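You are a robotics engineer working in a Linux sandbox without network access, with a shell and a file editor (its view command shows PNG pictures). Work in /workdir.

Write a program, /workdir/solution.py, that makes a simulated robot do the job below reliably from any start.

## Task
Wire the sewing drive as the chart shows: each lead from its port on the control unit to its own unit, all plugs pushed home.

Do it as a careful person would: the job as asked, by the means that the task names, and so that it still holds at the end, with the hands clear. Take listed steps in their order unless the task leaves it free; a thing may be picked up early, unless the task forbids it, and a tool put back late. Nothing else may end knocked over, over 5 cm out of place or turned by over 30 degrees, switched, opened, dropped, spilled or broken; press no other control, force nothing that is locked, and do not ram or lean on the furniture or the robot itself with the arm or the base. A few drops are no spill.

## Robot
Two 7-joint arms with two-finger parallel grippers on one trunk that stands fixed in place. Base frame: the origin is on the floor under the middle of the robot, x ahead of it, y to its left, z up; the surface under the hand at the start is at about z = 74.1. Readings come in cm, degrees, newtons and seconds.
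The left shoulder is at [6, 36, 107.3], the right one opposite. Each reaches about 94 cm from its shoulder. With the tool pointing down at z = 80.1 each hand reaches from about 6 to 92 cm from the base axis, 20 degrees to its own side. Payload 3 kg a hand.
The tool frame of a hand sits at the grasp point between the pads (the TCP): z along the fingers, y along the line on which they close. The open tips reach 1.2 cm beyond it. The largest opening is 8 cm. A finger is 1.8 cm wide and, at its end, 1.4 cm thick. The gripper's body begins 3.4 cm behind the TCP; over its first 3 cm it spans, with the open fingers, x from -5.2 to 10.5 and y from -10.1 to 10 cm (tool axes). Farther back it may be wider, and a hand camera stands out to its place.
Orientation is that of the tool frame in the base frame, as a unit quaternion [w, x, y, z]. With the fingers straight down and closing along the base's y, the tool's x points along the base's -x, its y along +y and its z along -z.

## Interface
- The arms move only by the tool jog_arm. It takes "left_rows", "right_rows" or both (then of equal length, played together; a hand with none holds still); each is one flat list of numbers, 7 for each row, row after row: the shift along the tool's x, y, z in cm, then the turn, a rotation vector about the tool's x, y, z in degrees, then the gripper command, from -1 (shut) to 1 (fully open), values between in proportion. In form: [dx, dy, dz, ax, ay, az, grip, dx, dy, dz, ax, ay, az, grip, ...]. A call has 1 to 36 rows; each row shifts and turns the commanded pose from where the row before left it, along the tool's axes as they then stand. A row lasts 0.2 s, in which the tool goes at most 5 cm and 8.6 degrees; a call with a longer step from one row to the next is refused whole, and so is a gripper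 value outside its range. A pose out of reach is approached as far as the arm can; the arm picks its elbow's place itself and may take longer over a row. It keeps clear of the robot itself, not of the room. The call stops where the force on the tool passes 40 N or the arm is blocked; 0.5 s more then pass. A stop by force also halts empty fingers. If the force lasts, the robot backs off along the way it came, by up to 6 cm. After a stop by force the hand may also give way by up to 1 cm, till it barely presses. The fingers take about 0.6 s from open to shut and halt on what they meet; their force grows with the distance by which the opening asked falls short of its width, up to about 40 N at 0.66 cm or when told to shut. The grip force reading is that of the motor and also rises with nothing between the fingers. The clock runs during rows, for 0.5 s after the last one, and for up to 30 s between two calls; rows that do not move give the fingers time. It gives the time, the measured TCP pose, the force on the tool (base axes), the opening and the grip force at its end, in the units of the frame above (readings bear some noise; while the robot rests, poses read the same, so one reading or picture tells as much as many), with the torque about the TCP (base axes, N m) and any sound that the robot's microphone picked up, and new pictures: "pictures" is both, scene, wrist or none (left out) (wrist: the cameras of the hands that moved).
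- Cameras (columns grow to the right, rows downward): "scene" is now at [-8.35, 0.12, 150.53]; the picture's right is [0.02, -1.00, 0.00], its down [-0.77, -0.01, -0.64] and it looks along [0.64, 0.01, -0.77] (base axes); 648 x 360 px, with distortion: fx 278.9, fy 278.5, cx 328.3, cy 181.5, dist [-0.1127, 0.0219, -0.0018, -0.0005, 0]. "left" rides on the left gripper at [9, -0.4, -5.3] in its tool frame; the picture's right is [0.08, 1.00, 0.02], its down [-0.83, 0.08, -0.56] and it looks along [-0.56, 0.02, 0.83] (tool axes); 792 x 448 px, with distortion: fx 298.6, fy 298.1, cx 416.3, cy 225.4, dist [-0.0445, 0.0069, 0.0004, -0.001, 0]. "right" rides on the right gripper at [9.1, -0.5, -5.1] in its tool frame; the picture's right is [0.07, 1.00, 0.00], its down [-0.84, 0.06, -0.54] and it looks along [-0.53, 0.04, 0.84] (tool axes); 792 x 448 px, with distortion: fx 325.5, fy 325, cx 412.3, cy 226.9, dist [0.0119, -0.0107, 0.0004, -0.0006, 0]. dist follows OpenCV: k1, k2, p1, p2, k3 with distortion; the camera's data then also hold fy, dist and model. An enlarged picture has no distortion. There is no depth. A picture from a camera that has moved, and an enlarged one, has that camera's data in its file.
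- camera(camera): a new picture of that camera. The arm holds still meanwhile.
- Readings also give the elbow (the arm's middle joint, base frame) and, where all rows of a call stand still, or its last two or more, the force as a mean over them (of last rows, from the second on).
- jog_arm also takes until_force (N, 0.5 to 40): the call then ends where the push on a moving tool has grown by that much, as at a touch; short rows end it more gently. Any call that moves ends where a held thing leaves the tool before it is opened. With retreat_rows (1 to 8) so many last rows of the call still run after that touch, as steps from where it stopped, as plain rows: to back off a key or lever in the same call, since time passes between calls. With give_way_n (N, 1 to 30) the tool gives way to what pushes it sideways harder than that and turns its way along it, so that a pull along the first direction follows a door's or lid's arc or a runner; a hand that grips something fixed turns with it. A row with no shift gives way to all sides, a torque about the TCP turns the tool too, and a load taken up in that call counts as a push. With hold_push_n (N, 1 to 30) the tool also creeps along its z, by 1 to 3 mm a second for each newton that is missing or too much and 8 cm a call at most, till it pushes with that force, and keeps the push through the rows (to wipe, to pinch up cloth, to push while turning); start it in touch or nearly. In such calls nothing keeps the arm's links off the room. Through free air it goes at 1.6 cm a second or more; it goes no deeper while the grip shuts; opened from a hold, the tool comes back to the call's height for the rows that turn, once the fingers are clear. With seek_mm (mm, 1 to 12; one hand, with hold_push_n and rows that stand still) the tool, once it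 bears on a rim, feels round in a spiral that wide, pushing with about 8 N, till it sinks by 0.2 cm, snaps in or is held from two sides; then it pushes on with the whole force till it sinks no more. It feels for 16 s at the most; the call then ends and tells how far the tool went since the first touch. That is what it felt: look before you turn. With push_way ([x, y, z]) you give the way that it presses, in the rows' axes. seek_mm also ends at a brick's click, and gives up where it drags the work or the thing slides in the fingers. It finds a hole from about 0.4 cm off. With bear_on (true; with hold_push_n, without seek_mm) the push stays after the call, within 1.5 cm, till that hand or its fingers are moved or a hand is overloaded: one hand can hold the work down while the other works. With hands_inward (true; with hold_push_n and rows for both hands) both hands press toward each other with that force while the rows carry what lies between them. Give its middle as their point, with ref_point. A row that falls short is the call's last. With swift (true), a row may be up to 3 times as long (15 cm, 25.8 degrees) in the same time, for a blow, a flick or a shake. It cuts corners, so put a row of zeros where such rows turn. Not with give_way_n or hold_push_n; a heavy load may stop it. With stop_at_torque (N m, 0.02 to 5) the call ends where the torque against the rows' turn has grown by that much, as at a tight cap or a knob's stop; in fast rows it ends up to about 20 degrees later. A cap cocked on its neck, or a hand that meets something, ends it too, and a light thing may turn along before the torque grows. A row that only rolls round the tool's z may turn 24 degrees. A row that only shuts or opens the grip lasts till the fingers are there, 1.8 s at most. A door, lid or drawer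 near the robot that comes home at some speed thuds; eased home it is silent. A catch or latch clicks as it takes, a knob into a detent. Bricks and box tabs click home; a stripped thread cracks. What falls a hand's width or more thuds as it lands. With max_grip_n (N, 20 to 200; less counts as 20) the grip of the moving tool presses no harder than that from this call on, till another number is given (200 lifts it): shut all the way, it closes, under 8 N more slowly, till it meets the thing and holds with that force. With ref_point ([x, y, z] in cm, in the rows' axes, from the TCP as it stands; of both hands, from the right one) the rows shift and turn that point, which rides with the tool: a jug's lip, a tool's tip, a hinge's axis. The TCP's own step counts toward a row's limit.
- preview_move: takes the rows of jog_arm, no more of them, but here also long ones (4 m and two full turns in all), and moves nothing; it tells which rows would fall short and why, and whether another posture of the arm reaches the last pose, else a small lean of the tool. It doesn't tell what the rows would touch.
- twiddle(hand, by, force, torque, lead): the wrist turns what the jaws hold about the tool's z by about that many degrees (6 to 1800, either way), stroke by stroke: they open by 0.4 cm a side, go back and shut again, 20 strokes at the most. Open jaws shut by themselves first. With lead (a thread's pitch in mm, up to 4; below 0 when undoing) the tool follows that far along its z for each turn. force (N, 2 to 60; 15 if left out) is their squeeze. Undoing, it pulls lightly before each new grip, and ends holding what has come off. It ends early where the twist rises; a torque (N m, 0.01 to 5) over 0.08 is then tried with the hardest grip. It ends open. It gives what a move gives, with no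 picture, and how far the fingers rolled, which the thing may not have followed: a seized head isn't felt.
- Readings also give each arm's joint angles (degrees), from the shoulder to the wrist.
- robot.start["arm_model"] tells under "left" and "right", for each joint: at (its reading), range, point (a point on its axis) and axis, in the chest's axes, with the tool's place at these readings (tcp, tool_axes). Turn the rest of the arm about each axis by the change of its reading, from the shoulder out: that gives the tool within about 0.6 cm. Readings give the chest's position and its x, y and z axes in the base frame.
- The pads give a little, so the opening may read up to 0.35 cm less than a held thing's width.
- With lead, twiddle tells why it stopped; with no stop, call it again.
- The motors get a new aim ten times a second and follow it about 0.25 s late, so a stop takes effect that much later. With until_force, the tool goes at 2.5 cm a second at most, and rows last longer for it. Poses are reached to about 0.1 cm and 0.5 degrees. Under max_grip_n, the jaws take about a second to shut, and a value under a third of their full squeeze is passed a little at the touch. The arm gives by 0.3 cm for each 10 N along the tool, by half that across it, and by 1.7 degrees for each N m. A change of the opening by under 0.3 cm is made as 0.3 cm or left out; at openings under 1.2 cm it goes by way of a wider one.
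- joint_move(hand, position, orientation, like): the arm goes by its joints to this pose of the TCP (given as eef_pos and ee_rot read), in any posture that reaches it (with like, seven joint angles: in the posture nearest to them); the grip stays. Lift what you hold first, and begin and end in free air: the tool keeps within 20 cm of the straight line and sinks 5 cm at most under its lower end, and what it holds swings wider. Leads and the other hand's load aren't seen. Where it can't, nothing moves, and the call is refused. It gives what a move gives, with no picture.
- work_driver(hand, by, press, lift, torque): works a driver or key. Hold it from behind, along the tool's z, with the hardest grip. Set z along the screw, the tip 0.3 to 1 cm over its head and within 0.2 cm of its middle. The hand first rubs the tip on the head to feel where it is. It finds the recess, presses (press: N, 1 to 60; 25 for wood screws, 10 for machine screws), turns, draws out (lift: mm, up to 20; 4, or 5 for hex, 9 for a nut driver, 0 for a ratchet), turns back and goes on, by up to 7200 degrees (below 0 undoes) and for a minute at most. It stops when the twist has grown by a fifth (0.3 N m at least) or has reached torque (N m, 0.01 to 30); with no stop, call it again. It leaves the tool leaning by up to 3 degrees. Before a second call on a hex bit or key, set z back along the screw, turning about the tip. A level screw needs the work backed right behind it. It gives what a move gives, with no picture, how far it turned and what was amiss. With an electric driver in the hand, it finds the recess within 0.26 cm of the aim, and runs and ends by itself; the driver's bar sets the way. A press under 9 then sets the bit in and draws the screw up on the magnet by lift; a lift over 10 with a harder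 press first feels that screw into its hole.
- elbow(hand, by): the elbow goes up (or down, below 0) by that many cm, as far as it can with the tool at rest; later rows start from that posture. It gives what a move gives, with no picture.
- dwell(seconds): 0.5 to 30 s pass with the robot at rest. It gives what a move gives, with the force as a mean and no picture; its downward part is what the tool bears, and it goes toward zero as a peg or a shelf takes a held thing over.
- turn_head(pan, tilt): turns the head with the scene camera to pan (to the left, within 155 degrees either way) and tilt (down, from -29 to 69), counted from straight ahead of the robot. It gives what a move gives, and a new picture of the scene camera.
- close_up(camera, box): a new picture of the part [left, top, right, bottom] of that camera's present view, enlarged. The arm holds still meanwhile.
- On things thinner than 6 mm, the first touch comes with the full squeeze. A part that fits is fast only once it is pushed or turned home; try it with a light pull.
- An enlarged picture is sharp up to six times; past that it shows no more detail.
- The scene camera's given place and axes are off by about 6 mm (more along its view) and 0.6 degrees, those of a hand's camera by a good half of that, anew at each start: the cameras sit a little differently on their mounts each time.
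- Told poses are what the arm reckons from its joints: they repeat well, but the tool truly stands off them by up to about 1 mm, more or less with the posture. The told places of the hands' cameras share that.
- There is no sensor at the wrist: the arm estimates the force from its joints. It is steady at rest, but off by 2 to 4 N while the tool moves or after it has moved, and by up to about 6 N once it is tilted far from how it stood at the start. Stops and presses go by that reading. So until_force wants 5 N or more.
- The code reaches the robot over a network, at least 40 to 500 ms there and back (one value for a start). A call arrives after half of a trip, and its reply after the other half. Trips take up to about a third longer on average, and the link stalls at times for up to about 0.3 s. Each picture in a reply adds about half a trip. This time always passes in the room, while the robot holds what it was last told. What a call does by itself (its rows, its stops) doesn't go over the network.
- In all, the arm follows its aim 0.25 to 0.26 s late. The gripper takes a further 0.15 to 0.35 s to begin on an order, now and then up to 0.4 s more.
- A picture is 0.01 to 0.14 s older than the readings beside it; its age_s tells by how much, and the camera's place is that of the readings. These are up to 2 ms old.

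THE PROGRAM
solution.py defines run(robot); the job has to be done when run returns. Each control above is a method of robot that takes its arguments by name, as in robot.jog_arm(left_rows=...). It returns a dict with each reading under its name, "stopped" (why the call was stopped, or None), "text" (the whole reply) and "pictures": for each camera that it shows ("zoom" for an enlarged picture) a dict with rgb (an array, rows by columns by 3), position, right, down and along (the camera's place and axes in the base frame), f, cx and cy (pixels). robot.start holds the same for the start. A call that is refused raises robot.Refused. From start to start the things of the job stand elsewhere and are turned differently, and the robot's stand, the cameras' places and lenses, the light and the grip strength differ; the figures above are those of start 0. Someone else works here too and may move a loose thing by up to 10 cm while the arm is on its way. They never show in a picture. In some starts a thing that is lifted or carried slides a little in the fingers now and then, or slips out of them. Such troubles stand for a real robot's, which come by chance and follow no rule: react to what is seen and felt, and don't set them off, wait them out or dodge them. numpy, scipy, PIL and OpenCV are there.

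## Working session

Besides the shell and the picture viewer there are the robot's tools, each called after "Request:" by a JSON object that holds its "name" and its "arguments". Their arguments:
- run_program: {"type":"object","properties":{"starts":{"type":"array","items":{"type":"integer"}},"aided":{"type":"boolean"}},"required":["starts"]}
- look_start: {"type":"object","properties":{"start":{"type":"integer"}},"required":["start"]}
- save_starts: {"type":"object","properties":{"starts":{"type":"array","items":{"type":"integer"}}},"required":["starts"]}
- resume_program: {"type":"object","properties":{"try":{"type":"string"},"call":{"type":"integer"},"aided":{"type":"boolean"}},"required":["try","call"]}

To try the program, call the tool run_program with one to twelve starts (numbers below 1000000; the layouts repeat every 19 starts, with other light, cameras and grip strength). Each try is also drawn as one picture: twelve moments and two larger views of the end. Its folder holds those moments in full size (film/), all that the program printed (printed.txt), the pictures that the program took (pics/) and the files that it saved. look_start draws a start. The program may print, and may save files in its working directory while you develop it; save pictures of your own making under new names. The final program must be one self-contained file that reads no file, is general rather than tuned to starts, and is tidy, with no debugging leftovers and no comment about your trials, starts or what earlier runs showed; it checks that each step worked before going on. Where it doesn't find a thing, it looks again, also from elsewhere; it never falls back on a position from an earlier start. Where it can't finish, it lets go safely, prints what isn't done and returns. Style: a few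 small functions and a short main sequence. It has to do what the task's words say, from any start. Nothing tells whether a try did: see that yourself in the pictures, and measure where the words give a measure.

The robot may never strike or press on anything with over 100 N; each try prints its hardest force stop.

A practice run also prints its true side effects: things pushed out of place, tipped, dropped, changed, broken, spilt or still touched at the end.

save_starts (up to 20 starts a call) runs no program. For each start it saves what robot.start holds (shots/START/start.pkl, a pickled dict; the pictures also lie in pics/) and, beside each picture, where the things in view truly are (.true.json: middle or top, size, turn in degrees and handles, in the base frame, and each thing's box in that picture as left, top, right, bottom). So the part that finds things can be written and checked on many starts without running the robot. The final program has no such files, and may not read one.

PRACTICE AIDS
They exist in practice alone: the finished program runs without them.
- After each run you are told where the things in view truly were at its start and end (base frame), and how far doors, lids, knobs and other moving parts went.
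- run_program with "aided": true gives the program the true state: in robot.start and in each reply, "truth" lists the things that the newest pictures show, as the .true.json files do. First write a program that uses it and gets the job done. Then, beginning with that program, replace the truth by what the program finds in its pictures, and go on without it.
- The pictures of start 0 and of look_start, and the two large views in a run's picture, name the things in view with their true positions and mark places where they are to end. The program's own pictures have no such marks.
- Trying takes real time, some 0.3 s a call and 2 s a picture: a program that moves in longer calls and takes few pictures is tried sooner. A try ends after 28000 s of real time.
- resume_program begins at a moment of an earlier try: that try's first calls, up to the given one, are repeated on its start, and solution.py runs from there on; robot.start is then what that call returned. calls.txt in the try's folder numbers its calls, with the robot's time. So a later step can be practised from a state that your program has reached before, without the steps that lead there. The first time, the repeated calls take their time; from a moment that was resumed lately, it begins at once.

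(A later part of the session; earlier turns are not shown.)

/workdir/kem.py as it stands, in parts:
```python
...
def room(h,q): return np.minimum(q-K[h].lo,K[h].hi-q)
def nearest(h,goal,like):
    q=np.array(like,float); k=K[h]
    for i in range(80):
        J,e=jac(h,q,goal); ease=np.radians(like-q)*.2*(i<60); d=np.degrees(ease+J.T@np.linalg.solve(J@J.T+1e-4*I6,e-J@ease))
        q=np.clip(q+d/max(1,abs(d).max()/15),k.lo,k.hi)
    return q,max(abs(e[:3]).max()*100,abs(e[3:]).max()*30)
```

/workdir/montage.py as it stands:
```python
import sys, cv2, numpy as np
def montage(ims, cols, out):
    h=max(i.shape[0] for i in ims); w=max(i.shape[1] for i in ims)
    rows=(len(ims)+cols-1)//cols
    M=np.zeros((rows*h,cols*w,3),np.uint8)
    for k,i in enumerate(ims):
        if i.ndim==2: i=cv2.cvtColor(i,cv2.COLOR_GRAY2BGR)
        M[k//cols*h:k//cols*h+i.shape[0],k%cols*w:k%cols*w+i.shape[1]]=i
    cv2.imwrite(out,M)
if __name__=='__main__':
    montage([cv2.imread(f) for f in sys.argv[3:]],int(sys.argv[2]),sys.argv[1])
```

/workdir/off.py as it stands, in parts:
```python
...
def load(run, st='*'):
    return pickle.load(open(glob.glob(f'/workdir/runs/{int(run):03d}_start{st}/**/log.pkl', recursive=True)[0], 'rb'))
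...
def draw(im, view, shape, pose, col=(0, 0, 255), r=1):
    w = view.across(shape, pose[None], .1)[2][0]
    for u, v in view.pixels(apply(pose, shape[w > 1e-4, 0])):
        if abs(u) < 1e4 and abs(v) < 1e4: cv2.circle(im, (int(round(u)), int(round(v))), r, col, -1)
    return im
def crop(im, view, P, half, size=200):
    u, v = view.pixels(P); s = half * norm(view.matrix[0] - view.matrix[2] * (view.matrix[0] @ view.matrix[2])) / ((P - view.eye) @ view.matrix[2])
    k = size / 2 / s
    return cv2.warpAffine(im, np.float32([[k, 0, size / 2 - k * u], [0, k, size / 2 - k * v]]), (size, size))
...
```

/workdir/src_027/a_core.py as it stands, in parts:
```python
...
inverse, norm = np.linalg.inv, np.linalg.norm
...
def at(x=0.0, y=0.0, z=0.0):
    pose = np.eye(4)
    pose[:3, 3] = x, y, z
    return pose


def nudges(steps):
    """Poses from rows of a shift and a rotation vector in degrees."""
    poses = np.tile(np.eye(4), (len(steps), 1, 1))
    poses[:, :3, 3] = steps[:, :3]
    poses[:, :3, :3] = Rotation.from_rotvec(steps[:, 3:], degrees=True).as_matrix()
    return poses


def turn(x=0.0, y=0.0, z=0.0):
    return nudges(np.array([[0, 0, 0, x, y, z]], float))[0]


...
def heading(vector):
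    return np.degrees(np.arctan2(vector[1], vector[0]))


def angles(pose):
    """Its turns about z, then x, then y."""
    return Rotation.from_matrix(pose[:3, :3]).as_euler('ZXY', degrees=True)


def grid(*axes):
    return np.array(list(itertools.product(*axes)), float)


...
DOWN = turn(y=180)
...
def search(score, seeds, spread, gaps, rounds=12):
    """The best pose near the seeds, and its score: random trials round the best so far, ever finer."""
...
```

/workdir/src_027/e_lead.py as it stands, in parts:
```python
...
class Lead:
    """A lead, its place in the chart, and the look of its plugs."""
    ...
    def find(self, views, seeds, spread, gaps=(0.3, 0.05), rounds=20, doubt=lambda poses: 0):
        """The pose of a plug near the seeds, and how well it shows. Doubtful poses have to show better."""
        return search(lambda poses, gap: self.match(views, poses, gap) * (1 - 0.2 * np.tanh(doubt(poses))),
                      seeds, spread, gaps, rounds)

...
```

```bash
cd /workdir; ls; ls runs | tail -30; cat kmock.py; cat sh2.py
```

```text
aid.py
base.py
bk.py
e1.py
e2.py
e3.py
e4.py
e5.py
ed.py
film.py
frames.pkl
held.pkl
ids.py
kem.py
kin.py
kmock.py
lg.py
mk.sh
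mkheld.py
mock.py
montage.py
off.py
pics
runs
sh2.py
shots
show.py
solution.py
src
src_027
src_ctx4
src_ctx5
start0
t_arch.py
t_box.py
t_cal.py
t_cast.py
t_chart.py
t_close.py
t_close2.py
t_col.py
t_col2.py
t_dim.py
t_grab.py
t_hang.py
t_hang2.py
t_held.py
t_held2.py
t_hook.py
t_k.py
t_layout.py
t_lie.py
t_mos.py
t_port.py
t_probe.py
t_push.py
t_room.py
t_self.py
t_sock.py
t_spin.py
t_sv.py
t_swing.py
t_tilt.py
t_top.py
t_top2.py
t_up.py
t_view.py
t_wr.py
t_x.py
t_x2.py
v
x1.py
x2.py
024_start17
024_start3
024_start4
024_start9
025_start0
025_start11
025_start13
025_start14
025_start17
025_start3
025_start4
025_start9
026_start0
026_start13
026_start17
026_start3
026_start4
026_start5
026_start8
026_start9
027_start1
027_start10
027_start11
027_start12
027_start14
027_start2
027_start6
027_start7
028_start14
029_start14
# kinematic dry runs: kmock.py N [SEED0]  -> where the arms come near their joint limits
import sys, os, collections, contextlib, io
os.environ['OPENBLAS_NUM_THREADS']='1'
from kem import *
import glob
src=''.join(open(f).read() for f in sorted(glob.glob('/workdir/'+os.environ.get('SRC','src')+'/[a-y]_*.py')))
S0=pickle.load(open('/workdir/shots/0/start.pkl','rb'))
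G={}; exec(compile(src,'src','exec'),G); at,turn,inverse=G['at'],G['turn'],G['inverse']
for n in 'note versus joints debug_look debug_scene debug_setback'.split(): G[n]=lambda *a:''
class Stuck(Exception): pass
def site():
    f=sys._getframe(); out=[]
    while f:
        if f.f_code.co_filename=='src' and f.f_code.co_name not in('call','glide','jog','move','head_for','travel','feel','attempt','next_step','work_on'): out.append(f'{f.f_code.co_name}+{f.f_lineno-f.f_code.co_firstlineno}')
        f=f.f_back
    return '<'.join(out[:2])
STAT=collections.defaultdict(list); TRACE=[]
class Robot:
    class Refused(Exception): pass
    def __init__(s):
        s.start=S0; s.r={k:v for k,v in S0.items() if k!='pictures'}; s.q={h:K[h].at.copy() for h in K}; s.p={h:fk(h,s.q[h])[0] for h in K}; s.lead=None
    def put(s,h,p):
        s.p[h]=p; s.r[h+'_eef_pos']=p[:3,3].tolist(); s.r[h+'_ee_rot']=np.roll(Rot.from_matrix(p[:3,:3]).as_quat(),1).tolist(); s.r[h+'_joint angles']=s.q[h].tolist()
        TRACE.append((site(),h,s.q[h].round().astype(int).tolist()))
    def jog_arm(s,**k):
        s.r=dict(s.r,stopped=None,text='',heard='snap')
        for h in K:
            if h+'_rows' in k:
                rows=np.reshape(k[h+'_rows'],(-1,7)); p=last=s.p[h]; least=(99,None)
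                for i,n in enumerate(G['nudges'](rows[:,:6])):
                    p=p@n
                    if i==len(rows)-1 or abs(p-last)[:3,3].max()>1.5 or abs(p-last)[:3,:3].max()>.05:
                        s.q[h],err=step(h,s.q[h],p,3); last=p; r=room(h,s.q[h])
                        if err>.5: r=r-9
                        if r.min()<least[0]: least=(r.min(),r.argmin()+1)
                        if err>.5: s.put(h,p); STAT[site()].append(least[0]); raise Stuck(site(),int(least[1]),h,s.q[h].round().astype(int).tolist())
                STAT[site()].append(least[0])
                p=at(z=-1.4*('seek_mm' in k))@p; s.put(h,p)
                w=4*rows[-1,6]+4; s.r[h+'_grip_width']=w if w else min(s.r[h+'_grip_width'],s.lead.size[1]-.08)
        s.r['time']+=len(rows)*.2+.7
        return s.r
    def joint_move(s,hand,position,orientation,like):
        s.r=dict(s.r,stopped=None,text=''); p=at(*position); p[:3,:3]=Rot.from_quat(np.roll(orientation,-1)).as_matrix()
        q,err=nearest(hand,p,np.array(like,float))
        if err>.1: raise Stuck(site(),'noik',hand,q.round().astype(int).tolist())
        P=np.array([fk(hand,s.q[hand]+(q-s.q[hand])*t)[0][:3,3] for t in np.linspace(0,1,9)]); L=np.linspace(P[0],P[-1],40)
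        dev=np.linalg.norm(P[:,None]-L,axis=2).min(1).max(); sink=min(P[0,2],P[-1,2])-P[:,2].min()
        STAT['dev '+site()].append(-dev); STAT['sink '+site()].append(-sink)
        if dev>20 or sink>5: raise Stuck(site(),'noway',hand,s.q[hand].round().astype(int).tolist())
        s.q[hand]=q; s.put(hand,p); s.r['time']+=2; return s.r
def job(seed,show=False):
    R=np.random.default_rng(seed); TRACE.clear()
    robot=Robot(); rig=G['Rig'](robot); d=G['Drive'].__new__(G['Drive'])
    x,y=R.choice([49,52,56,61,66,70.5]),R.uniform(-19,9); y=min(y,-3) if x>66 else y
    d.frame=at(x,y,74.1+R.uniform(-1,1))@turn(z=np.clip(y*.3+R.normal()*3,-8,8)); d.scale=R.uniform(.96,1.11); d.middle=-(d.frame@at(-12))[1,3]/d.frame[1,1]
    d.cords=G['apply'](d.frame,np.c_[R.uniform(-20,-5,70),R.uniform(-40,40,70),np.zeros(70)])
    G['Hand'].look=lambda *a:None; d.leads=[]
    def find(s,views,seeds,*a,**k):
        if np.ndim(seeds)==3: s.found=seeds[len(seeds)//2-1]*0+at(*seeds[:,:3,3].mean(0)+R.normal(size=3)*[1.5,1.5,1])@turn(z=G['heading'](seeds[0][:,0]))@turn(R.normal()*8,R.choice([-3,-15,-15,-28])+R.normal()*3)@turn(z=R.normal()*(15 if R.random()<.6 else 50))
        return getattr(s,'found',seeds) if a[0][0] else seeds,.6
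    G['Lead'].find=find; G['hangs_still']=lambda *a:True; G['find_socket']=lambda v,s,g,*a,**k:g
    def held(hand,lead,*a): hand.ready=True
    G['measure_held_plug']=held
    lead=robot.lead=G['Lead']('red',R.integers(5),d.scale); hand=rig.hands[R.integers(2)]
    info=(seed,int(x),round(y),int(lead.slot),hand.name)
    try:
        G['clear_hands'](rig,d)
        if R.random()<.3: G['clear_port'](rig,d,lead)
        plug=d.frame@at(R.uniform(-19,-5),d.middle+hand.side*R.uniform(0,30),.7)@turn(z=90*(hand.side if R.random()<.7 else -hand.side)+R.normal()*20)@turn(y=90)
        _,grip,hand.opening=G['plan_grip'](hand,d,lead,plug,[]); hand.move(at(*plug[:3,3])@turn(z=G['heading'](-grip[:,0]))@at(z=24)@G['DOWN'],at(z=7)@grip,grip); hand.set_opening(0); hand.plug=inverse(grip)@plug; hand.move(at(z=24)@grip)
        for i in range(9):
            if len(lead.plugged)<2:
                with contextlib.suppress(G['Setback']): G['next_step'](rig,d,lead)
        G['clear_hands'](rig,d)
        for seat in lead.plugged.values(): G['is_home'](rig,d,lead,seat)
    except Stuck as s: return info,s.args
    return info,None
if __name__=='__main__':
    if sys.argv[1]=='show':
        print(job(int(sys.argv[2])))
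        for t in TRACE[-int(sys.argv[3]):]: print(*t)
        sys.exit()
    n,s0=int(sys.argv[1]),int((sys.argv+[0])[2]); bad=collections.defaultdict(list)
    for seed in range(s0,s0+n):
        info,r=job(seed)
        if r: bad[r[:2]].append((info,r[2:]))
    print('stuck',sum(map(len,bad.values())),'of',n)
    for k,v in sorted(bad.items(),key=lambda kv:-len(kv[1])): print(len(v),*k,*v[0],'x:',sorted(i[0][1] for i in v)[::max(1,len(v)//5)])
    for k,v in STAT.items():
        if np.percentile(v,2)<(6 if ' ' not in k else -2): print('   ',k,len(v),np.percentile(v,[0,2,10,50]).round().astype(int))
from off import *
ims=[]; cols=int(sys.argv[1]); w=min(1500//cols,792)
for a in sys.argv[2:]:
    r,s,idx=a.split(':'); L=load(r,s)
    for k in idx.split(','):
        for i in ([int(k)] if k.lstrip('-').isdigit() else [i for i,e in enumerate(L) if k in (e['tag'],f"{e['tag']}.{e['colour']}")]):
            e=L[i]; ims.append(label(cv2.resize(bgr(e),(w,w*448//792),interpolation=cv2.INTER_AREA),f"{s}: {i} {e['tag']} {e.get('time')}"))
montage(ims,cols,'v/a.png')
```

```bash
cd /workdir && cat kem.py off.py t_spin.py | cut -c1-220; grep -h -B6 -A3 "look_closer" runs/027_start14/notes.txt | cut -c1-330 | head -30
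```

```text
import pickle, numpy as np
from scipy.spatial.transform import Rotation as Rot
exec(open('/workdir/kin.py').read())
_S=pickle.load(open('/workdir/shots/0/start.pkl','rb')); K={h:Kin(_S,h) for h in('left','right')}
for k in K.values():
    k.axes/=np.linalg.norm(k.axes,axis=1,keepdims=True)
    k.X=np.zeros((7,4,4))
    for j in range(7):
        k.X[j,:3,:3]=np.cross(np.eye(3),k.axes[j]); k.X[j,:3,3]=-np.cross(k.axes[j],k.points[j])
    k.X2=k.X@k.X; k.M=np.eye(4); k.M[:3,:3]=Rot.from_matrix(k.R).as_matrix(); k.M[:3,3]=k.tcp
    k.PW=np.stack([np.c_[k.points,np.ones(7)],np.c_[k.axes,np.zeros(7)]],-1)
I4,I6=np.eye(4),np.eye(6)
def fk(h,q):
    k=K[h]; a=np.radians(q-k.at)[:,None,None]; E=I4+np.sin(a)*k.X+(1-np.cos(a))*k.X2
    for j in range(1,7): E[j]=E[j-1]@E[j]
    PW=E@k.PW; return E[6]@k.M,PW[:,:3,0],PW[:,:3,1]
def swivel(h,q):
    T,P,W=fk(h,q); s,e,w=P[0],P[3],P[4]; a=(w-s)/np.linalg.norm(w-s); u=np.array([0,0,1.]); u=u-a*(u@a); u/=np.linalg.norm(u); v=np.cross(u,a)*(1 if h=='left' else -1)
    return np.degrees(np.arctan2((e-s)@v,(e-s)@u))
def jac(h,q,goal):
    T,P,W=fk(h,q); D=goal[:3,:3]@T[:3,:3].T; e=np.empty(6); e[:3]=(goal[:3,3]-T[:3,3])/100; e[3:]=(D[2,1]-D[1,2])/2,(D[0,2]-D[2,0])/2,(D[1,0]-D[0,1])/2
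    if D.trace()<2.5: e[3:]=Rot.from_matrix(D).as_rotvec()
    r=(T[:3,3]-P)/100; J=np.empty((6,7)); J[3:]=W.T; J[:3]=(W[:,[1,2,0]]*r[:,[2,0,1]]-W[:,[2,0,1]]*r[:,[1,2,0]]).T
    return J,e
def step(h,q,goal,it=2):
    k=K[h]
    for i in range(14):
        J,e=jac(h,q,goal); err=max(abs(e[:3]).max()*100,abs(e[3:]).max()*30)
        if i and err<.1: break
        ease=np.radians(np.maximum(k.lo+30-q,0)-np.maximum(q-k.hi+30,0))*.3*(i==0)
        d=np.degrees(ease+J.T@np.linalg.solve(J@J.T+2e-4*I6,e-J@ease)); q=np.minimum(np.maximum(q+d/max(1,abs(d).max()/12),k.lo),k.hi)
    return q,err
def room(h,q): return np.minimum(q-K[h].lo,K[h].hi-q)
def nearest(h,goal,like):
    q=np.array(like,float); k=K[h]
    for i in range(80):
        J,e=jac(h,q,goal); ease=np.radians(like-q)*.2*(i<60); d=np.degrees(ease+J.T@np.linalg.solve(J@J.T+1e-4*I6,e-J@ease))
        q=np.clip(q+d/max(1,abs(d).max()/15),k.lo,k.hi)
    return q,max(abs(e[:3]).max()*100,abs(e[3:]).max()*30)
import pickle, glob, sys, time, os
from montage import montage
for _f in sorted(glob.glob('/workdir/src/[a-y]_*.py')): exec(compile(open(_f).read(), _f, 'exec'))
np.set_printoptions(suppress=True, linewidth=200)
def load(run, st='*'):
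    return pickle.load(open(glob.glob(f'/workdir/runs/{int(run):03d}_start{st}/**/log.pkl', recursive=True)[0], 'rb'))
def survey_log(st): return load(9 if st == 14 else 10 if st < 12 else 11, st)
def rgb(e):
    p = e['pic']
    if 'rgb' not in p: p['rgb'] = cv2.imdecode(p['png'], 1)
    return p['rgb']
def V(e): rgb(e); return View(e['pic'], e['shift'], e['gain'])
def bgr(e): return np.ascontiguousarray(rgb(e)[:, :, ::-1])
def draw(im, view, shape, pose, col=(0, 0, 255), r=1):
    w = view.across(shape, pose[None], .1)[2][0]
    for u, v in view.pixels(apply(pose, shape[w > 1e-4, 0])):
        if abs(u) < 1e4 and abs(v) < 1e4: cv2.circle(im, (int(round(u)), int(round(v))), r, col, -1)
    return im
def crop(im, view, P, half, size=200):
    u, v = view.pixels(P); s = half * norm(view.matrix[0] - view.matrix[2] * (view.matrix[0] @ view.matrix[2])) / ((P - view.eye) @ view.matrix[2])
    k = size / 2 / s
    return cv2.warpAffine(im, np.float32([[k, 0, size / 2 - k * u], [0, k, size / 2 - k * v]]), (size, size))
def label(im, s): cv2.putText(im, s, (3, 14), 0, .45, (255, 0, 255), 1); return im
def flat(view, pose, X, Y, s=20, mul=1):
    xs, ys = np.arange(X, -X, -1 / s), np.arange(Y, -Y, -1 / s)
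    G = np.stack([*np.meshgrid(xs, ys, indexing='ij'), np.zeros((len(xs), len(ys)))], -1)
    return np.uint8(np.nan_to_num(view.colours(apply(pose, G)) * mul).clip(0, 255)[:, :, ::-1]).copy()
def note(*a): pass
def versus(*a): return ''
import re,glob,sys,numpy as np
from scipy.spatial.transform import Rotation as R
for f in sorted(glob.glob(f'runs/{int(sys.argv[1]):03d}_start*/notes.txt')):
    L=open(f).read().split('\n'); print(f[8:-10],end=' ')
    for i,l in enumerate(L):
        if 'LEAD' in l: print('\n  ',l.split()[-1],end=' ')
        if 'picked' in l: print('w',l.split()[-1],end=' ')
        if ' near [' in l:
            a=np.array(re.findall(r'\[(.*?)\]',l)[1].split(),float); z=R.from_euler('ZXY',a,degrees=True).as_matrix()[:,2]
            q=[eval(x) for x in re.findall(r'\[.*?\]',L[i+1])]; side=-1 if q[1][5]<q[0][5] else 1
            print(f"{'RL'[side>0]}(s{side*((a[0]+90)%180-90):.0f} p{np.degrees(np.arctan2(z[0],z[2])):.0f} t{-side*np.degrees(np.arctan2(z[1],z[2])):.0f} j{q[side>0][6]})",end='')
        if ' before ' in l: print(' |',end=' ')
    print()
1049.8 seated red port #179 true [-0.21  0.08  0.07] tilt 0/1 yaw -63
1066.6 survey blue [([35.1, -24.9, 75.2], 0.7), ([36.2, 7.1, 75.2], 0.61)] False
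1066.6 survey white [([30.4, -34.3, 75.2], 0.67), ([31.2, -35.8, 75.2], 0.65)] False
1066.6 LEAD white
1066.6 choice [ 30.41 -34.26  75.16] 0.67 cost 2.38 1.8 2.8 #184 true [ 0.08 -0.05  0.09] tilt 90/90 yaw 1
1066.6 choice [ 31.24 -35.76  75.16] 0.65 cost 1.11 1.8 2.9 #184 true [-0.01 -0.16  0.02] tilt 95/90 yaw 3
1080.2 SETBACK the right hand did not get there ['pick_up:701', 'aim_at_plug:692', 'look_closer:678', 'move:251', 'move:196'] ['right hand out of reach, approached as far as the arm can: row 2 (row 2: joint 4 at its end (1 is at the shoulder); short by 3.1 cm and 0.0 degrees)', "right joints allow a turn about the tool's z of: [
1080.2    joints [1, -27, 0, 156, 0, 50, -5] [52, -91, -62, 174, -62, 94, -15]
1098.7 survey blue [([36.2, 7.1, 75.3], 0.64), ([35.1, -24.6, 75.2], 0.59)] False
1098.7 survey white [([30.4, -34.3, 75.2], 0.67), ([31.2, -35.8, 75.2], 0.67)] False
1098.7 LEAD white
1098.7 choice [ 30.41 -34.28  75.16] 0.67 cost 3.06 1.8 2.8 #190 true [ 0.03 -0.1   0.08] tilt 91/90 yaw 1
1098.7 choice [ 31.22 -35.79  75.17] 0.67 cost 0.93 1.8 3.0 #190 true [ 0.11 -0.12 -0.01] tilt 90/90 yaw 2
1112.8 SETBACK the right hand did not get there ['pick_up:701', 'aim_at_plug:692', 'look_closer:678', 'move:251', 'move:196'] ['right hand out of reach, approached as far as the arm can: row 2 (row 2: joint 4 at its end (1 is at the shoulder); short by 3.1 cm and 0.0 degrees)', "right joints allow a turn about the tool's z of: [
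1112.8    joints [1, -26, 0, 156, 0, 50, -5] [52, -92, -62, 174, -62, 95, -13]
1133.2 survey blue [] False
1133.2 survey white [([62.5, -35.5, 75.1], 0.41), ([65.1, 5.8, 75.1], 0.33)] False
```

```bash
cd /workdir && grep -h " near " runs/02[67]_start*/notes.txt | sed -E 's/.*\] (\[[^]]*\]) #.*/\1/' | tr -d '[].' | awk '{printf "%d,%d,%d  ", (($1+450)%180)-90, $2, $3}'; echo; grep -c sweep runs/02[67]_start*/notes.txt | grep -v ":0"; grep -h -A8 "LEAD blue" runs/027_start1/notes.txt | cut -c1-250 | head -60
```

```text
1,-2,-4  57,1,16  -2,-1,15  16,9,5  -30,-15,21  -3,-12,19  -57,-9,-4  -48,-13,13  -39,1,0  42,9,10  63,0,-17  -86,19,-1  84,1,-16  62,0,-18  -88,-19,1  7,16,-1  -62,3,24  -4,-5,52  10,9,5  56,-3,15  -1,-4,16  3,1,4  22,0,-14  -81,-2,-14  -89,17,0  -6,-16,1  65,0,-13  -3,-1,15  -6,-1,4  -5,-1,14  -3,3,4  -61,0,2  0,0,4  -54,-5,6  -1,-3,7  -54,-10,-8  -52,-13,3  -44,-2,-1  -45,9,-9  19,4,4  53,-4,19  2,-5,19  -9,-2,3  -47,-2,13  2,0,14  -6,-13,7  3,-1,13  56,-2,-1  -53,-53,32  49,12,9  -52,-1,1  -38,-7,12  -2,0,6  -11,-1,15  3,0,15  3,0,15  -25,-12,33  37,28,25  -3,26,28  -17,-3,2  66,-10,-12  1,8,12  57,-8,3  0,-8,4  41,-22,16  -6,-23,13  6,-8,35  72,-8,-27  1,7,26  6,-2,37  -1,0,4  -6,-5,15  -46,0,3  -32,-6,11  -51,-2,1  -26,-9,-8  -7,-2,4  -3,-1,14  -1,-1,4  58,-3,-14  -4,-1,14  -11,0,4  -12,-2,16  -8,-2,3  -6,0,15  -6,-7,3  -46,-6,14  3,-4,15  -6,-1,4  -51,-1,15  3,0,16  -48,-4,-6  -42,-11,7  8,-2,5  87,17,-9  35,31,-29  35,0,0  -7,-1,4  -7,0,15  -3,-2,5  -51,-4,13  3,-3,15  66,-18,-35  -65,28,-27  65,18,35  67,-19,-35  -66,28,-27  67,19,35  67,-19,-35  -67,-28,26  68,19,35  69,16,37  -61,-31,27  68,18,34  71,15,35  -59,-33,28  64,-20,-36  70,16,36  -60,-31,29  67,18,33  -29,8,8  -43,9,3  31,0,3  20,8,9  1,6,-12  -74,-31,-13  -11,-2,1  -17,-2,15  27,16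,4  -10,-13,15  -10,13,-16  73,-12,-29  6,12,31  -6,0,3  -4,0,5  -11,-3,14  -43,-3,7  -46,3,12  -35,-1,0  69,-9,9  -5,1,6  -5,1,6  -58,-5,11  -1,-4,10  -29,-1,4  21,-12,-12  -84,-3,2  -83,-45,3  4,2,0  -9,-20,-8  -77,0,3  -53,-12,9  -12,0,2  58,-9,2  -4,2,4  61,2,15  2,1,15  -43,-3,0  -44,14,16  -28,12,5  78,-1,-3  0,1,3  13,-37,13  85,3,3  -5,0,4  -15,-2,17  -67,11,4  0,1,67  70,-53,-14  16,35,49  17,36,50  -77,-56,17  -6,-1,2  -17,-1,16  -3,-2,3  -19,0,16  -8,-1,4  -12,0,17  -36,-8,-3  21,-13,-4  -45,1,-30  6,4,31  -24,13,20  -23,-3,3  -21,-1,15  -8,11,4  -59,-7,14  0,-5,15  -4,4,5  -3,-4,14  40,7,9  -79,-20,14  -53,-1,3  36,7,11  -45,-9,-4  30,-17,-66  73,-58,-35  53,-9,0  -2,0,9  -1,-4,3  -18,-9,15  3,1,4  63,1,13  -2,0,13  -9,10,1  -21,3,15  -32,-1,0  -3,42,-13  -67,-18,6  -38,-15,17  77,17,5  -66,9,-42  -37,-14,15  33,5,1  -34,-2,-2  -34,-1,-2  77,32,18  -90,42,12  4,2,4  60,1,16  -1,-2,17  -84,18,-2  0,-16,2  -85,18,-2  4,-17,3  -85,18,-2  0,-16,4  -90,17,-3  -1,-17,3  -89,18,-4  -5,-18,3  -89,18,-4  -4,-17,3  89,17,-3  -2,-16,4  -88,17,-3  -2,-17,3  -90,18,-3  -3,-16,3  0,4,4  64,0,-15  -1,-1,16  -59,-6,-5  -24,-10,-8  -56,0,-1  38,-32,-53  29,14,59  -71,-14,7  -90,31,0  -81,15,-4  86,22,1  
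 472.2 LEAD blue
 472.2 choice [74.16  3.65 74.98] 0.62 cost 0.36 2.9 0.2 #96 true [ 0.1   0.35 -0.03] tilt 94/90 yaw 5
 472.2 choice [85.    3.16 74.94] 0.49 cost 0.24 2.9 -1.0 #96 true [ 0.18 -0.31 -0.5 ] tilt 108/90 yaw -32
 492.0 choice [84.39  3.28 74.96] 0.47 cost 0.13 2.9 0.1 #98 true [-0.04 -0.02  0.02] tilt 84/90 yaw 0
 492.0 choice [73.73  3.65 74.95] 0.41 cost 0.25 2.9 0.7 #98 true [-0.04 -0.05  0.07] tilt 86/90 yaw 0
 497.7 SETBACK the left hand did not get there ['pick_up:703', 'move:251', 'move:196'] ['left hand out of reach, approached as far as the arm can: row 5 (row 5: the arm is stretched; short by 1.0 cm and 1.0 degrees)', "left joints allow a turn about 
 497.7    joints [21, 76, 10, 28, -10, 77, -68] [13, -1, -13, 130, 0, 51, 1]
 522.0 survey blue [([74.1, 3.7, 75.0], 0.61), ([85.5, 2.5, 74.8], 0.42)] False
 522.0 survey red [([63.4, -34.1, 74.9], 0.56), ([66.2, -29.2, 74.9], 0.53)] False
--
 522.0 LEAD blue
 522.0 choice [74.13  3.67 74.99] 0.61 cost 0.26 2.9 0.6 #104 true [ 0.11  0.31 -0.03] tilt 92/90 yaw 3
 522.0 choice [85.48  2.45 74.77] 0.42 cost 1.24 1.8 3.5 #104 true [ 0.74 -0.44  1.09] tilt 51/90 yaw -54
 540.8 choice [73.59  3.02 74.79] 0.43 cost 0.31 2.9 1.3 #106 true [ 0.33 -0.07  0.66] tilt 47/90 yaw -0
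 540.8 choice [84.36  3.26 74.93] 0.45 cost 0.18 2.9 0.7 #106 true [-0.06 -0.05  0.03] tilt 83/90 yaw 1
 550.8 down 0.13 2.8872308118840184 [-0.04 -0.26 -0.97]
 552.5 picked 1.61
 592.3 far 0.66 [-1.2  0.1 -0.5] [92. 34. 22.] #109 true [-0.08 -0.06 -0.17] tilt 39/38 yaw -88
 594.7 near [0.72 0.69 0.69 0.74] [-114.  -18.  -35.] #110 true [ 0.01 -0.03 -0.25] tilt 39/38 yaw -61
--
 942.2 LEAD blue
 942.2 choice [52.23 -7.86 75.03] 0.7 cost 0.0 2.9 0.1 #170 true [-0.14  0.38  0.3 ] tilt 85/90 yaw -4
 942.2 choice [56.42 24.64 75.03] 0.62 cost 0.0 2.9 -0.1 #170 true [-0.19 -0.36 -0.28] tilt 94/73 yaw -11
 959.0 choice [56.24 24.37 75.22] 0.52 cost 0.0 2.9 0.3 #172 true [-0.05  0.31 -0.25] tilt 67/73 yaw -45
 965.3 down 0.04 2.8872308118840184 [ 0. -0. -1.]
 967.0 picked 1.63
1003.1 far 0.71 [0.1 1.2 1.5] [69. 16. 37.] #175 true [-0.02  0.1  -0.08] tilt 40/38 yaw -56
1006.1 near [0.71 0.71 0.69 0.69] [69. 16. 37.] #176 true [ 0.04  0.02 -0.06] tilt 40/38 yaw -56
1006.1    joints [5, 6, 5, 90, -1, 84, -116] [70, 37, -26, 109, -10, 0, 4]
--
2185.9 LEAD blue
2185.9 choice [61.24 11.27 75.02] 0.63 cost 0.0 2.9 0.0 #371 true [-0.19 -0.62 -0.2 ] tilt 89/90 yaw 1
2185.9 choice [63.15  0.93 74.95] 0.6 cost 0.5 1.8 3.0 #371 true [-0.03  0.19  0.18] tilt 80/90 yaw -4
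2198.0 choice [60.82 11.26 75.3 ] 0.46 cost 0.0 2.9 -0.1 #373 true [-0.12  0.11 -0.37] tilt 96/90 yaw 9
2198.0 choice [62.5   1.48 74.82] 0.34 cost 1.61 2.9 -1.4 #373 true [-0.38  0.47  0.25] tilt 127/90 yaw 29
2205.6 down 0.08 2.8872308118840184 [-0. -0. -1.]
2207.4 picked 1.95
2208.6 SETBACK the grip on the blue plug failed [] 
2208.6    joints [23, 38, 1, 114, -2, 28, -83] [-2, -1, 3, 131, 0, 50, 1]
```

```bash
cd /workdir && cat > t_near.py <<'E'
from kem import *
from off import at, turn, DOWN
for lean in (0,):
  for z in (1,11,16,24,26,40,50):
    out=[]
    for yaw in (-70,0,70):
        for d in np.arange(40,5,-1.):
            p=at(6+d,36,75+z)@turn(z=yaw)@turn(y=-lean)@DOWN
            q,err=nearest('left',p,np.array([0,-10,0,140,0,50,yaw*1.]))
            if err>.1 or room('left',q).min()<4 or abs(q[2])>30: break
        out.append((d+1,int(room('left',q).argmin()+1)))
    for d in np.arange(60,100,1.):
        q,err=nearest('left',at(6+d,36,75+z)@DOWN,np.array([0,50,0,60,0,70,0.]))
        if err>.1 or q[3]<30: break
    print(z,out,'max',d-1)
E
python t_near.py
cat > t_mir.py <<'E'
from off import *
import re
def cases(run,st):
    L=load(run,st); N=open(f'runs/{run:03d}_start{st}/notes.txt').read().split('\n')
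    k=float([l for l in N if "['red'" in l][0].split(']')[1].split()[0])
    for l in N:
        m=re.search(r' near .*#(\d+) true .* tilt (\d+)/(\d+) yaw (-?\d+)',l)
        if m: yield L,int(m[1]),int(m[2]),int(m[3]),int(m[4]),k,l
if __name__=='__main__':
  for run,sts in ((26,(0,3,4,5,8,9,13,17)),(27,(1,2,6,7,10,11,12,14))):
    for st in sts:
        print(run,st,[(i,L[i]['colour'][0],t,tt,y) for L,i,t,tt,y,k,l in cases(run,st) if L[i]['colour'] not in('red','white') and (abs(y)>14 or abs(t-tt)>6)])
E
python t_mir.py
```

```text
1 [(np.float64(30.0), 4), (np.float64(30.0), 4), (np.float64(30.0), 4)] max 79.0
11 [(np.float64(33.0), 4), (np.float64(33.0), 4), (np.float64(33.0), 4)] max 80.0
16 [(np.float64(32.0), 4), (np.float64(32.0), 4), (np.float64(32.0), 4)] max 80.0
24 [(np.float64(29.0), 4), (np.float64(29.0), 4), (np.float64(29.0), 4)] max 79.0
26 [(np.float64(28.0), 4), (np.float64(28.0), 4), (np.float64(28.0), 4)] max 79.0
40 [(np.float64(9.0), 2), (np.float64(9.0), 2), (np.float64(9.0), 2)] max 74.0
50 [(np.float64(7.0), 2), (np.float64(7.0), 2), (np.float64(7.0), 2)] max 69.0
26 0 [(226, 'b', 17, 17, -82), (238, 'b', 16, 16, -82), (245, 'b', 18, 16, -84), (273, 'b', 52, 23, 13)]
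26 3 []
26 4 []
26 5 []
26 8 []
26 9 []
26 13 []
26 17 [(14, 'b', 14, 16, 85)]
27 1 [(110, 'b', 39, 38, -61), (122, 'b', 39, 38, -61), (129, 'b', 39, 38, -61), (141, 'b', 39, 38, -62), (148, 'b', 39, 38, -62), (160, 'b', 39, 38, -61), (176, 'b', 40, 38, -56), (188, 'b', 38, 38, -62), (195, 'b', 38, 38, -58), (207, 'b', 40, 38, -62), (214, 'b', 39, 38, -56), (226, 'b', 37, 38, -64)]
27 2 []
27 6 []
27 7 []
27 10 []
27 11 [(118, 'b', 45, 3, 87)]
27 12 [(195, 'b', 4, 2, 87)]
27 14 []
```

```bash
cd /workdir && cat > t_reach.py <<'E'
import json,glob,numpy as np
for st in range(19):
    T={}
    for f in glob.glob(f'shots/{st}/pics/*.true.json'):
        J=json.load(open(f)); J=J if isinstance(J,list) else J.get('things',J)
        for t in J:
            if 'plug' in t['name']: T[tuple(np.round(t['centre'],1))]=t['name'][0]
    out=[]
    for c,n in sorted(T.items(),key=lambda kv:kv[1]):
        d=sorted(np.hypot(c[0]-6,c[1]-36*s) for s in(1,-1))
        if d[0]<37 or d[0]>74: out.append(f'{n}:{d[0]:.0f}/{d[1]:.0f}')
    print(st,len(T),*out)
E
python t_reach.py; python sh2.py 3 27:1:108,109,110 26:0:224,225,226 27:12:193,194,195
```

```text
0 10
1 10 b:75/79 b:85/88
2 10 y:36/72
3 10
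4 10 w:36/77
5 10 w:36/57 y:27/67 y:32/68
6 10 g:35/64 w:32/76
7 10
8 10
9 10
10 10
11 10
12 10
13 10 w:34/70 y:36/70
14 10 g:36/66 w:28/76 w:30/80
15 10 w:34/69
16 10 w:35/72 y:36/59
17 10 w:32/64 w:36/66 y:34/60
18 10 y:32/72 y:36/75
```

View /workdir/v/a.png

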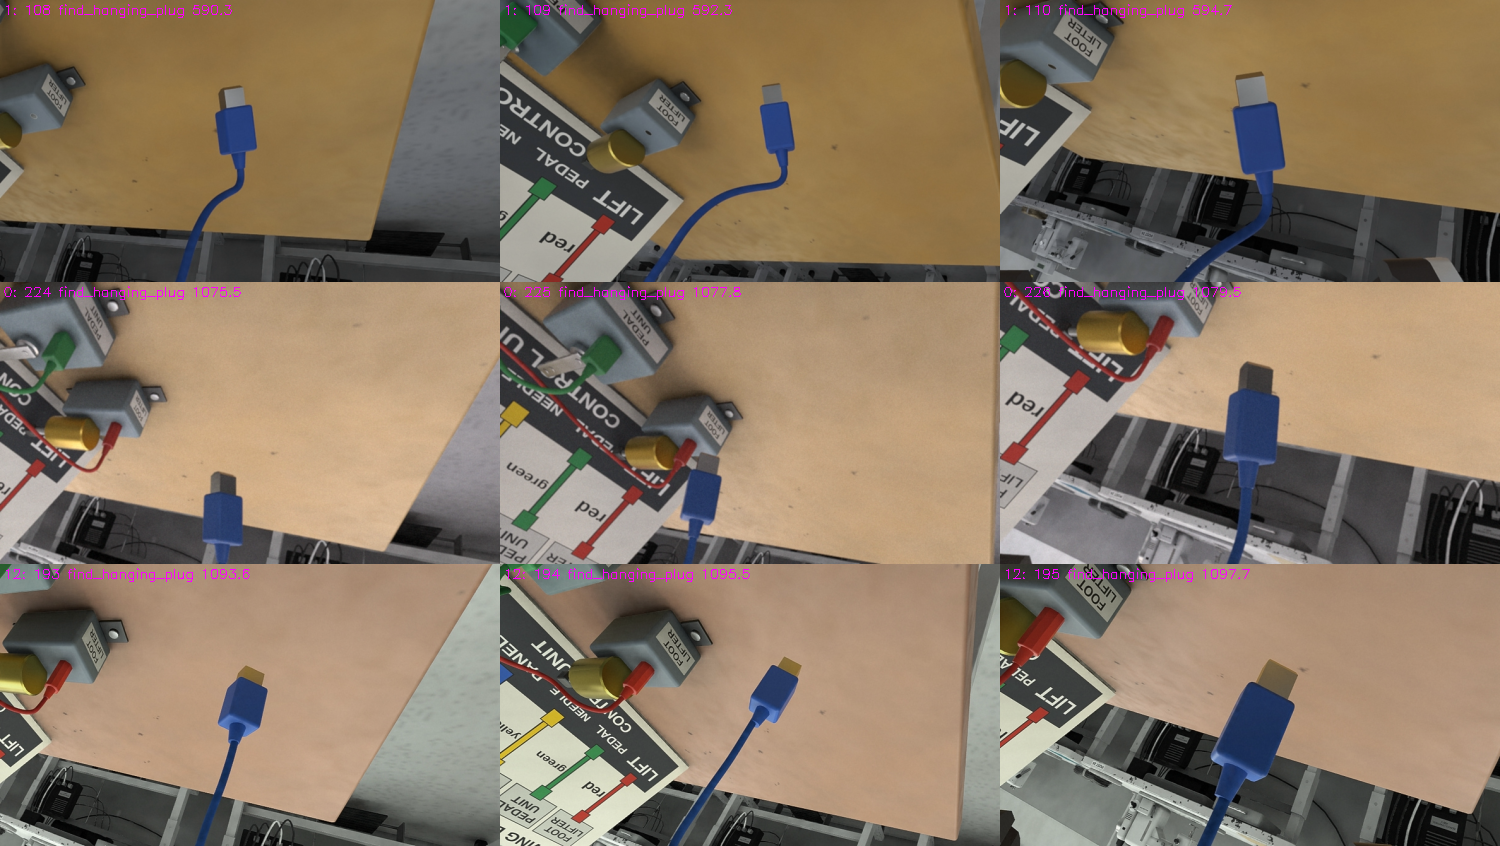

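```bash
cd /workdir && cat > t_mir2.py <<'E'
from t_mir import *
ims=[]
for run,st,idx in ((27,1,(110,122,176)),(26,0,(226,238)),(27,12,(195,)),(26,17,(14,))):
    for L,i,t,tt,y,k,l in cases(run,st):
        if i in idx:
            lead=Lead('blue',3,k); views=[V(L[j]) for j in (i-2,i-1,i)]; plug=L[i]['place']; ex=L[i-1]['place']
            for gaps,r in (((.3,.08),20),((.15,.03),20)):
                F=[lead.find(views,plug@turn(z=s),(0.3,0.3,0.3,10,10,15),gaps,r) for s in (0,45,90,135)]
                print(st,i,gaps,[(int((angles(inverse(ex)@p)[0]+90)%180-90),round(float(s),2)) for p,s in F])
            p=max(F,key=lambda f:f[1])[0]
            if i in(110,122,226):
                for j,v in zip((i-2,i-1,i),views): ims.append(crop(draw(bgr(L[j]),v,lead.shape,p),v,p[:3,3],3.5,300))
montage(ims,3,'v/a.png')
E
python t_mir2.py
```

```text
1 110 (0.3, 0.08) [(67, 0.72), (4, 0.69), (4, 0.69), (66, 0.73)]
1 110 (0.15, 0.03) [(-81, 0.39), (6, 0.43), (6, 0.42), (67, 0.46)]
1 122 (0.3, 0.08) [(4, 0.7), (67, 0.73), (65, 0.73), (65, 0.73)]
1 122 (0.15, 0.03) [(5, 0.42), (68, 0.48), (68, 0.48), (67, 0.46)]
1 176 (0.3, 0.08) [(69, 0.71), (70, 0.71), (7, 0.7), (68, 0.7)]
1 176 (0.15, 0.03) [(67, 0.44), (-80, 0.45), (9, 0.44), (69, 0.45)]
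0 226 (0.3, 0.08) [(63, 0.62), (62, 0.62), (-14, 0.59), (-14, 0.59)]
0 226 (0.15, 0.03) [(61, 0.37), (61, 0.37), (-8, 0.33), (-10, 0.34)]
0 238 (0.3, 0.08) [(86, 0.57), (6, 0.58), (7, 0.58), (84, 0.59)]
0 238 (0.15, 0.03) [(88, 0.33), (6, 0.34), (9, 0.34), (7, 0.34)]
12 195 (0.3, 0.08) [(-41, 0.32), (84, 0.37), (84, 0.37), (-72, 0.34)]
12 195 (0.15, 0.03) [(-12, 0.19), (40, 0.2), (83, 0.23), (82, 0.23)]
17 14 (0.3, 0.08) [(-81, 0.53), (-81, 0.53), (0, 0.52), (0, 0.52)]
17 14 (0.15, 0.03) [(-81, 0.27), (-2, 0.28), (-2, 0.28), (-2, 0.28)]
```

View /workdir/v/a.png

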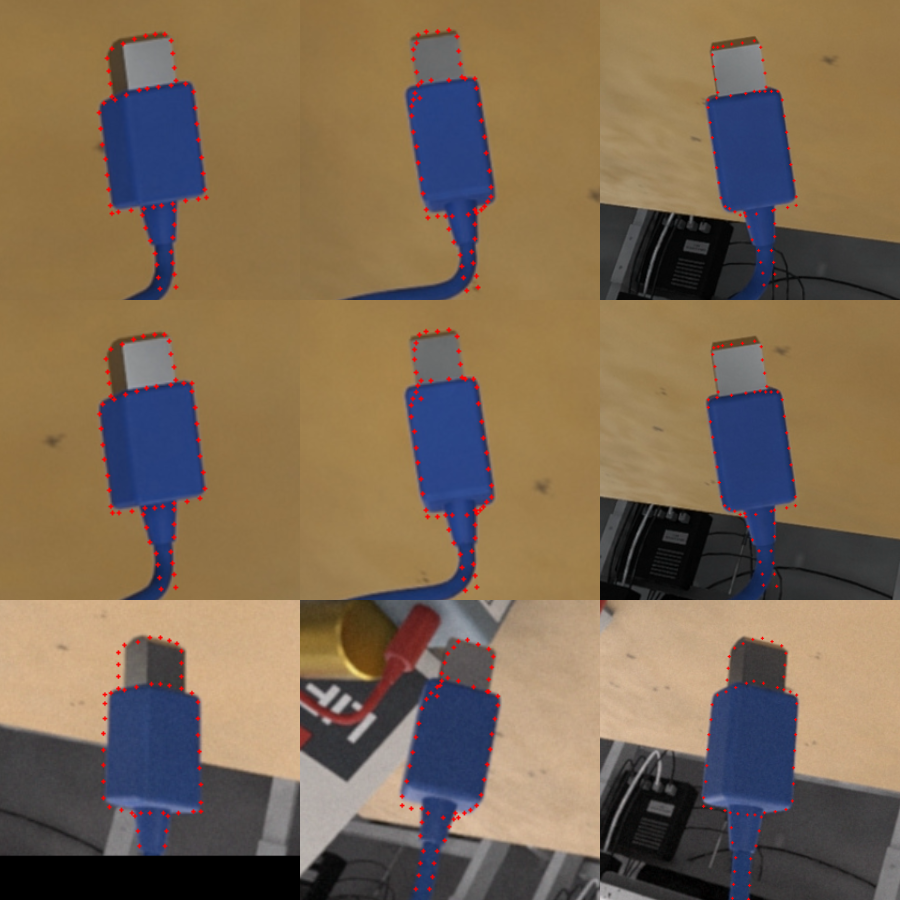

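```bash
cd /workdir && cat > t_mir2.py <<'E'
from t_mir import *
span=np.linspace(-.2,.2,5); SH=nudges(grid(span,span,span,[0],[0],[0]))
for run,st,idx in ((27,1,(110,122,176)),(26,0,(226,238)),(27,12,(195,)),(26,17,(14,))):
    for L,i,t,tt,y,k,l in cases(run,st):
        if i in idx:
            views=[V(L[j]) for j in (i-2,i-1,i)]; plug=L[i]['place']; ex=L[i-1]['place']
            T=min([t for t in L[i]['truth'] if t['name']=='blue plug'],key=lambda t:norm(t['centre']-plug[:3,3]))
            print(st,i,'true',(T['yaw']-90-heading(ex[:,0])+90)%180-90,k,[np.round(min([t for t in L[j]['truth'] if t['name']=='blue plug'],key=lambda t:norm(t['centre']-plug[:3,3]))['centre']-plug[:3,3],1) for j in (i-2,i-1,i)])
            for kk in (1,.96):
                lead=Lead('blue',3,k*kk)
                F=[lead.find(views,plug@turn(z=s),(0.3,0.3,0.3,10,10,15),(.3,.08)) for s in (0,45,90,135)]
                print('   ',kk,[(int((angles(inverse(ex)@p)[0]+90)%180-90),round(float(s),2),round(float(np.mean([lead.find([v],p,(.1,.1,.1,2,2,0),(.15,.05),6)[1] for v in views])),2)) for p,s in F])
E
python t_mir2.py
```

```text
1 110 true 4.458794542416314 0.9641318925051533 [array([ 0.1, -0.1, -0.1]), array([ 0.1, -0.1, -0.1]), array([ 0.1, -0.1, -0.1])]
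    1 [(67, 0.72, 0.68), (4, 0.69, 0.66), (4, 0.69, 0.66), (66, 0.73, 0.68)]
    0.96 [(62, 0.78, 0.71), (3, 0.79, 0.74), (3, 0.79, 0.74), (62, 0.78, 0.72)]
1 122 true 4.162550185768282 0.9641318925051533 [array([-0.1, -0.1, -0.1]), array([-0.1, -0.1, -0.1]), array([-0.1, -0.1, -0.1])]
    1 [(5, 0.7, 0.63), (66, 0.72, 0.65), (65, 0.73, 0.65), (5, 0.7, 0.67)]
    0.96 [(3, 0.8, 0.73), (62, 0.79, 0.71), (62, 0.79, 0.71), (2, 0.79, 0.72)]
1 176 true 13.24671059380347 0.9641318925051533 [array([ 0. , -0.1, -0. ]), array([-0.1, -0.1, -0. ]), array([-0.1, -0.1, -0. ])]
    1 [(69, 0.71, 0.64), (-80, 0.67, 0.62), (9, 0.69, 0.63), (68, 0.7, 0.65)]
    0.96 [(66, 0.75, 0.68), (-78, 0.67, 0.6), (6, 0.75, 0.69), (6, 0.75, 0.69)]
0 226 true -19.316687078038854 0.9963271868718634 [array([-0.1, -0. , -0.2]), array([-0.1, -0. , -0.2]), array([-0.1, -0. , -0.2])]
    1 [(62, 0.62, 0.52), (62, 0.62, 0.52), (-14, 0.59, 0.53), (-14, 0.59, 0.52)]
    0.96 [(53, 0.67, 0.58), (55, 0.67, 0.59), (-17, 0.66, 0.59), (53, 0.65, 0.57)]
0 238 true 1.946308401291276 0.9963271868718634 [array([-0.1,  0.1, -0.3]), array([-0.1,  0.1, -0.3]), array([-0.1,  0.1, -0.3])]
    1 [(86, 0.57, 0.47), (84, 0.57, 0.47), (8, 0.58, 0.5), (8, 0.58, 0.51)]
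    0.96 [(78, 0.59, 0.52), (1, 0.66, 0.57), (1, 0.66, 0.57), (2, 0.66, 0.57)]
12 195 true -7.482633518684651 1.087345900488794 [array([-0.4, -2. ,  1.2]), array([-1.1, -1.2,  1.2]), array([-1.2, -1.1,  1.2])]
    1 [(44, 0.32, 0.36), (51, 0.32, 0.42), (87, 0.37, 0.39), (84, 0.37, 0.4)]
    0.96 [(-4, 0.34, 0.44), (27, 0.31, 0.42), (88, 0.38, 0.36), (-65, 0.35, 0.39)]
17 14 true 3.601437527001707 1.0934489474429276 [array([-0.3, -0.1, -0.2]), array([-0.1, -0.1, -0.2]), array([-0.1, -0.1, -0.2])]
    1 [(-80, 0.53, 0.46), (0, 0.52, 0.53), (0, 0.52, 0.5), (-83, 0.53, 0.46)]
    0.96 [(-62, 0.52, 0.49), (-74, 0.54, 0.54), (-1, 0.59, 0.65), (0, 0.59, 0.65)]
```

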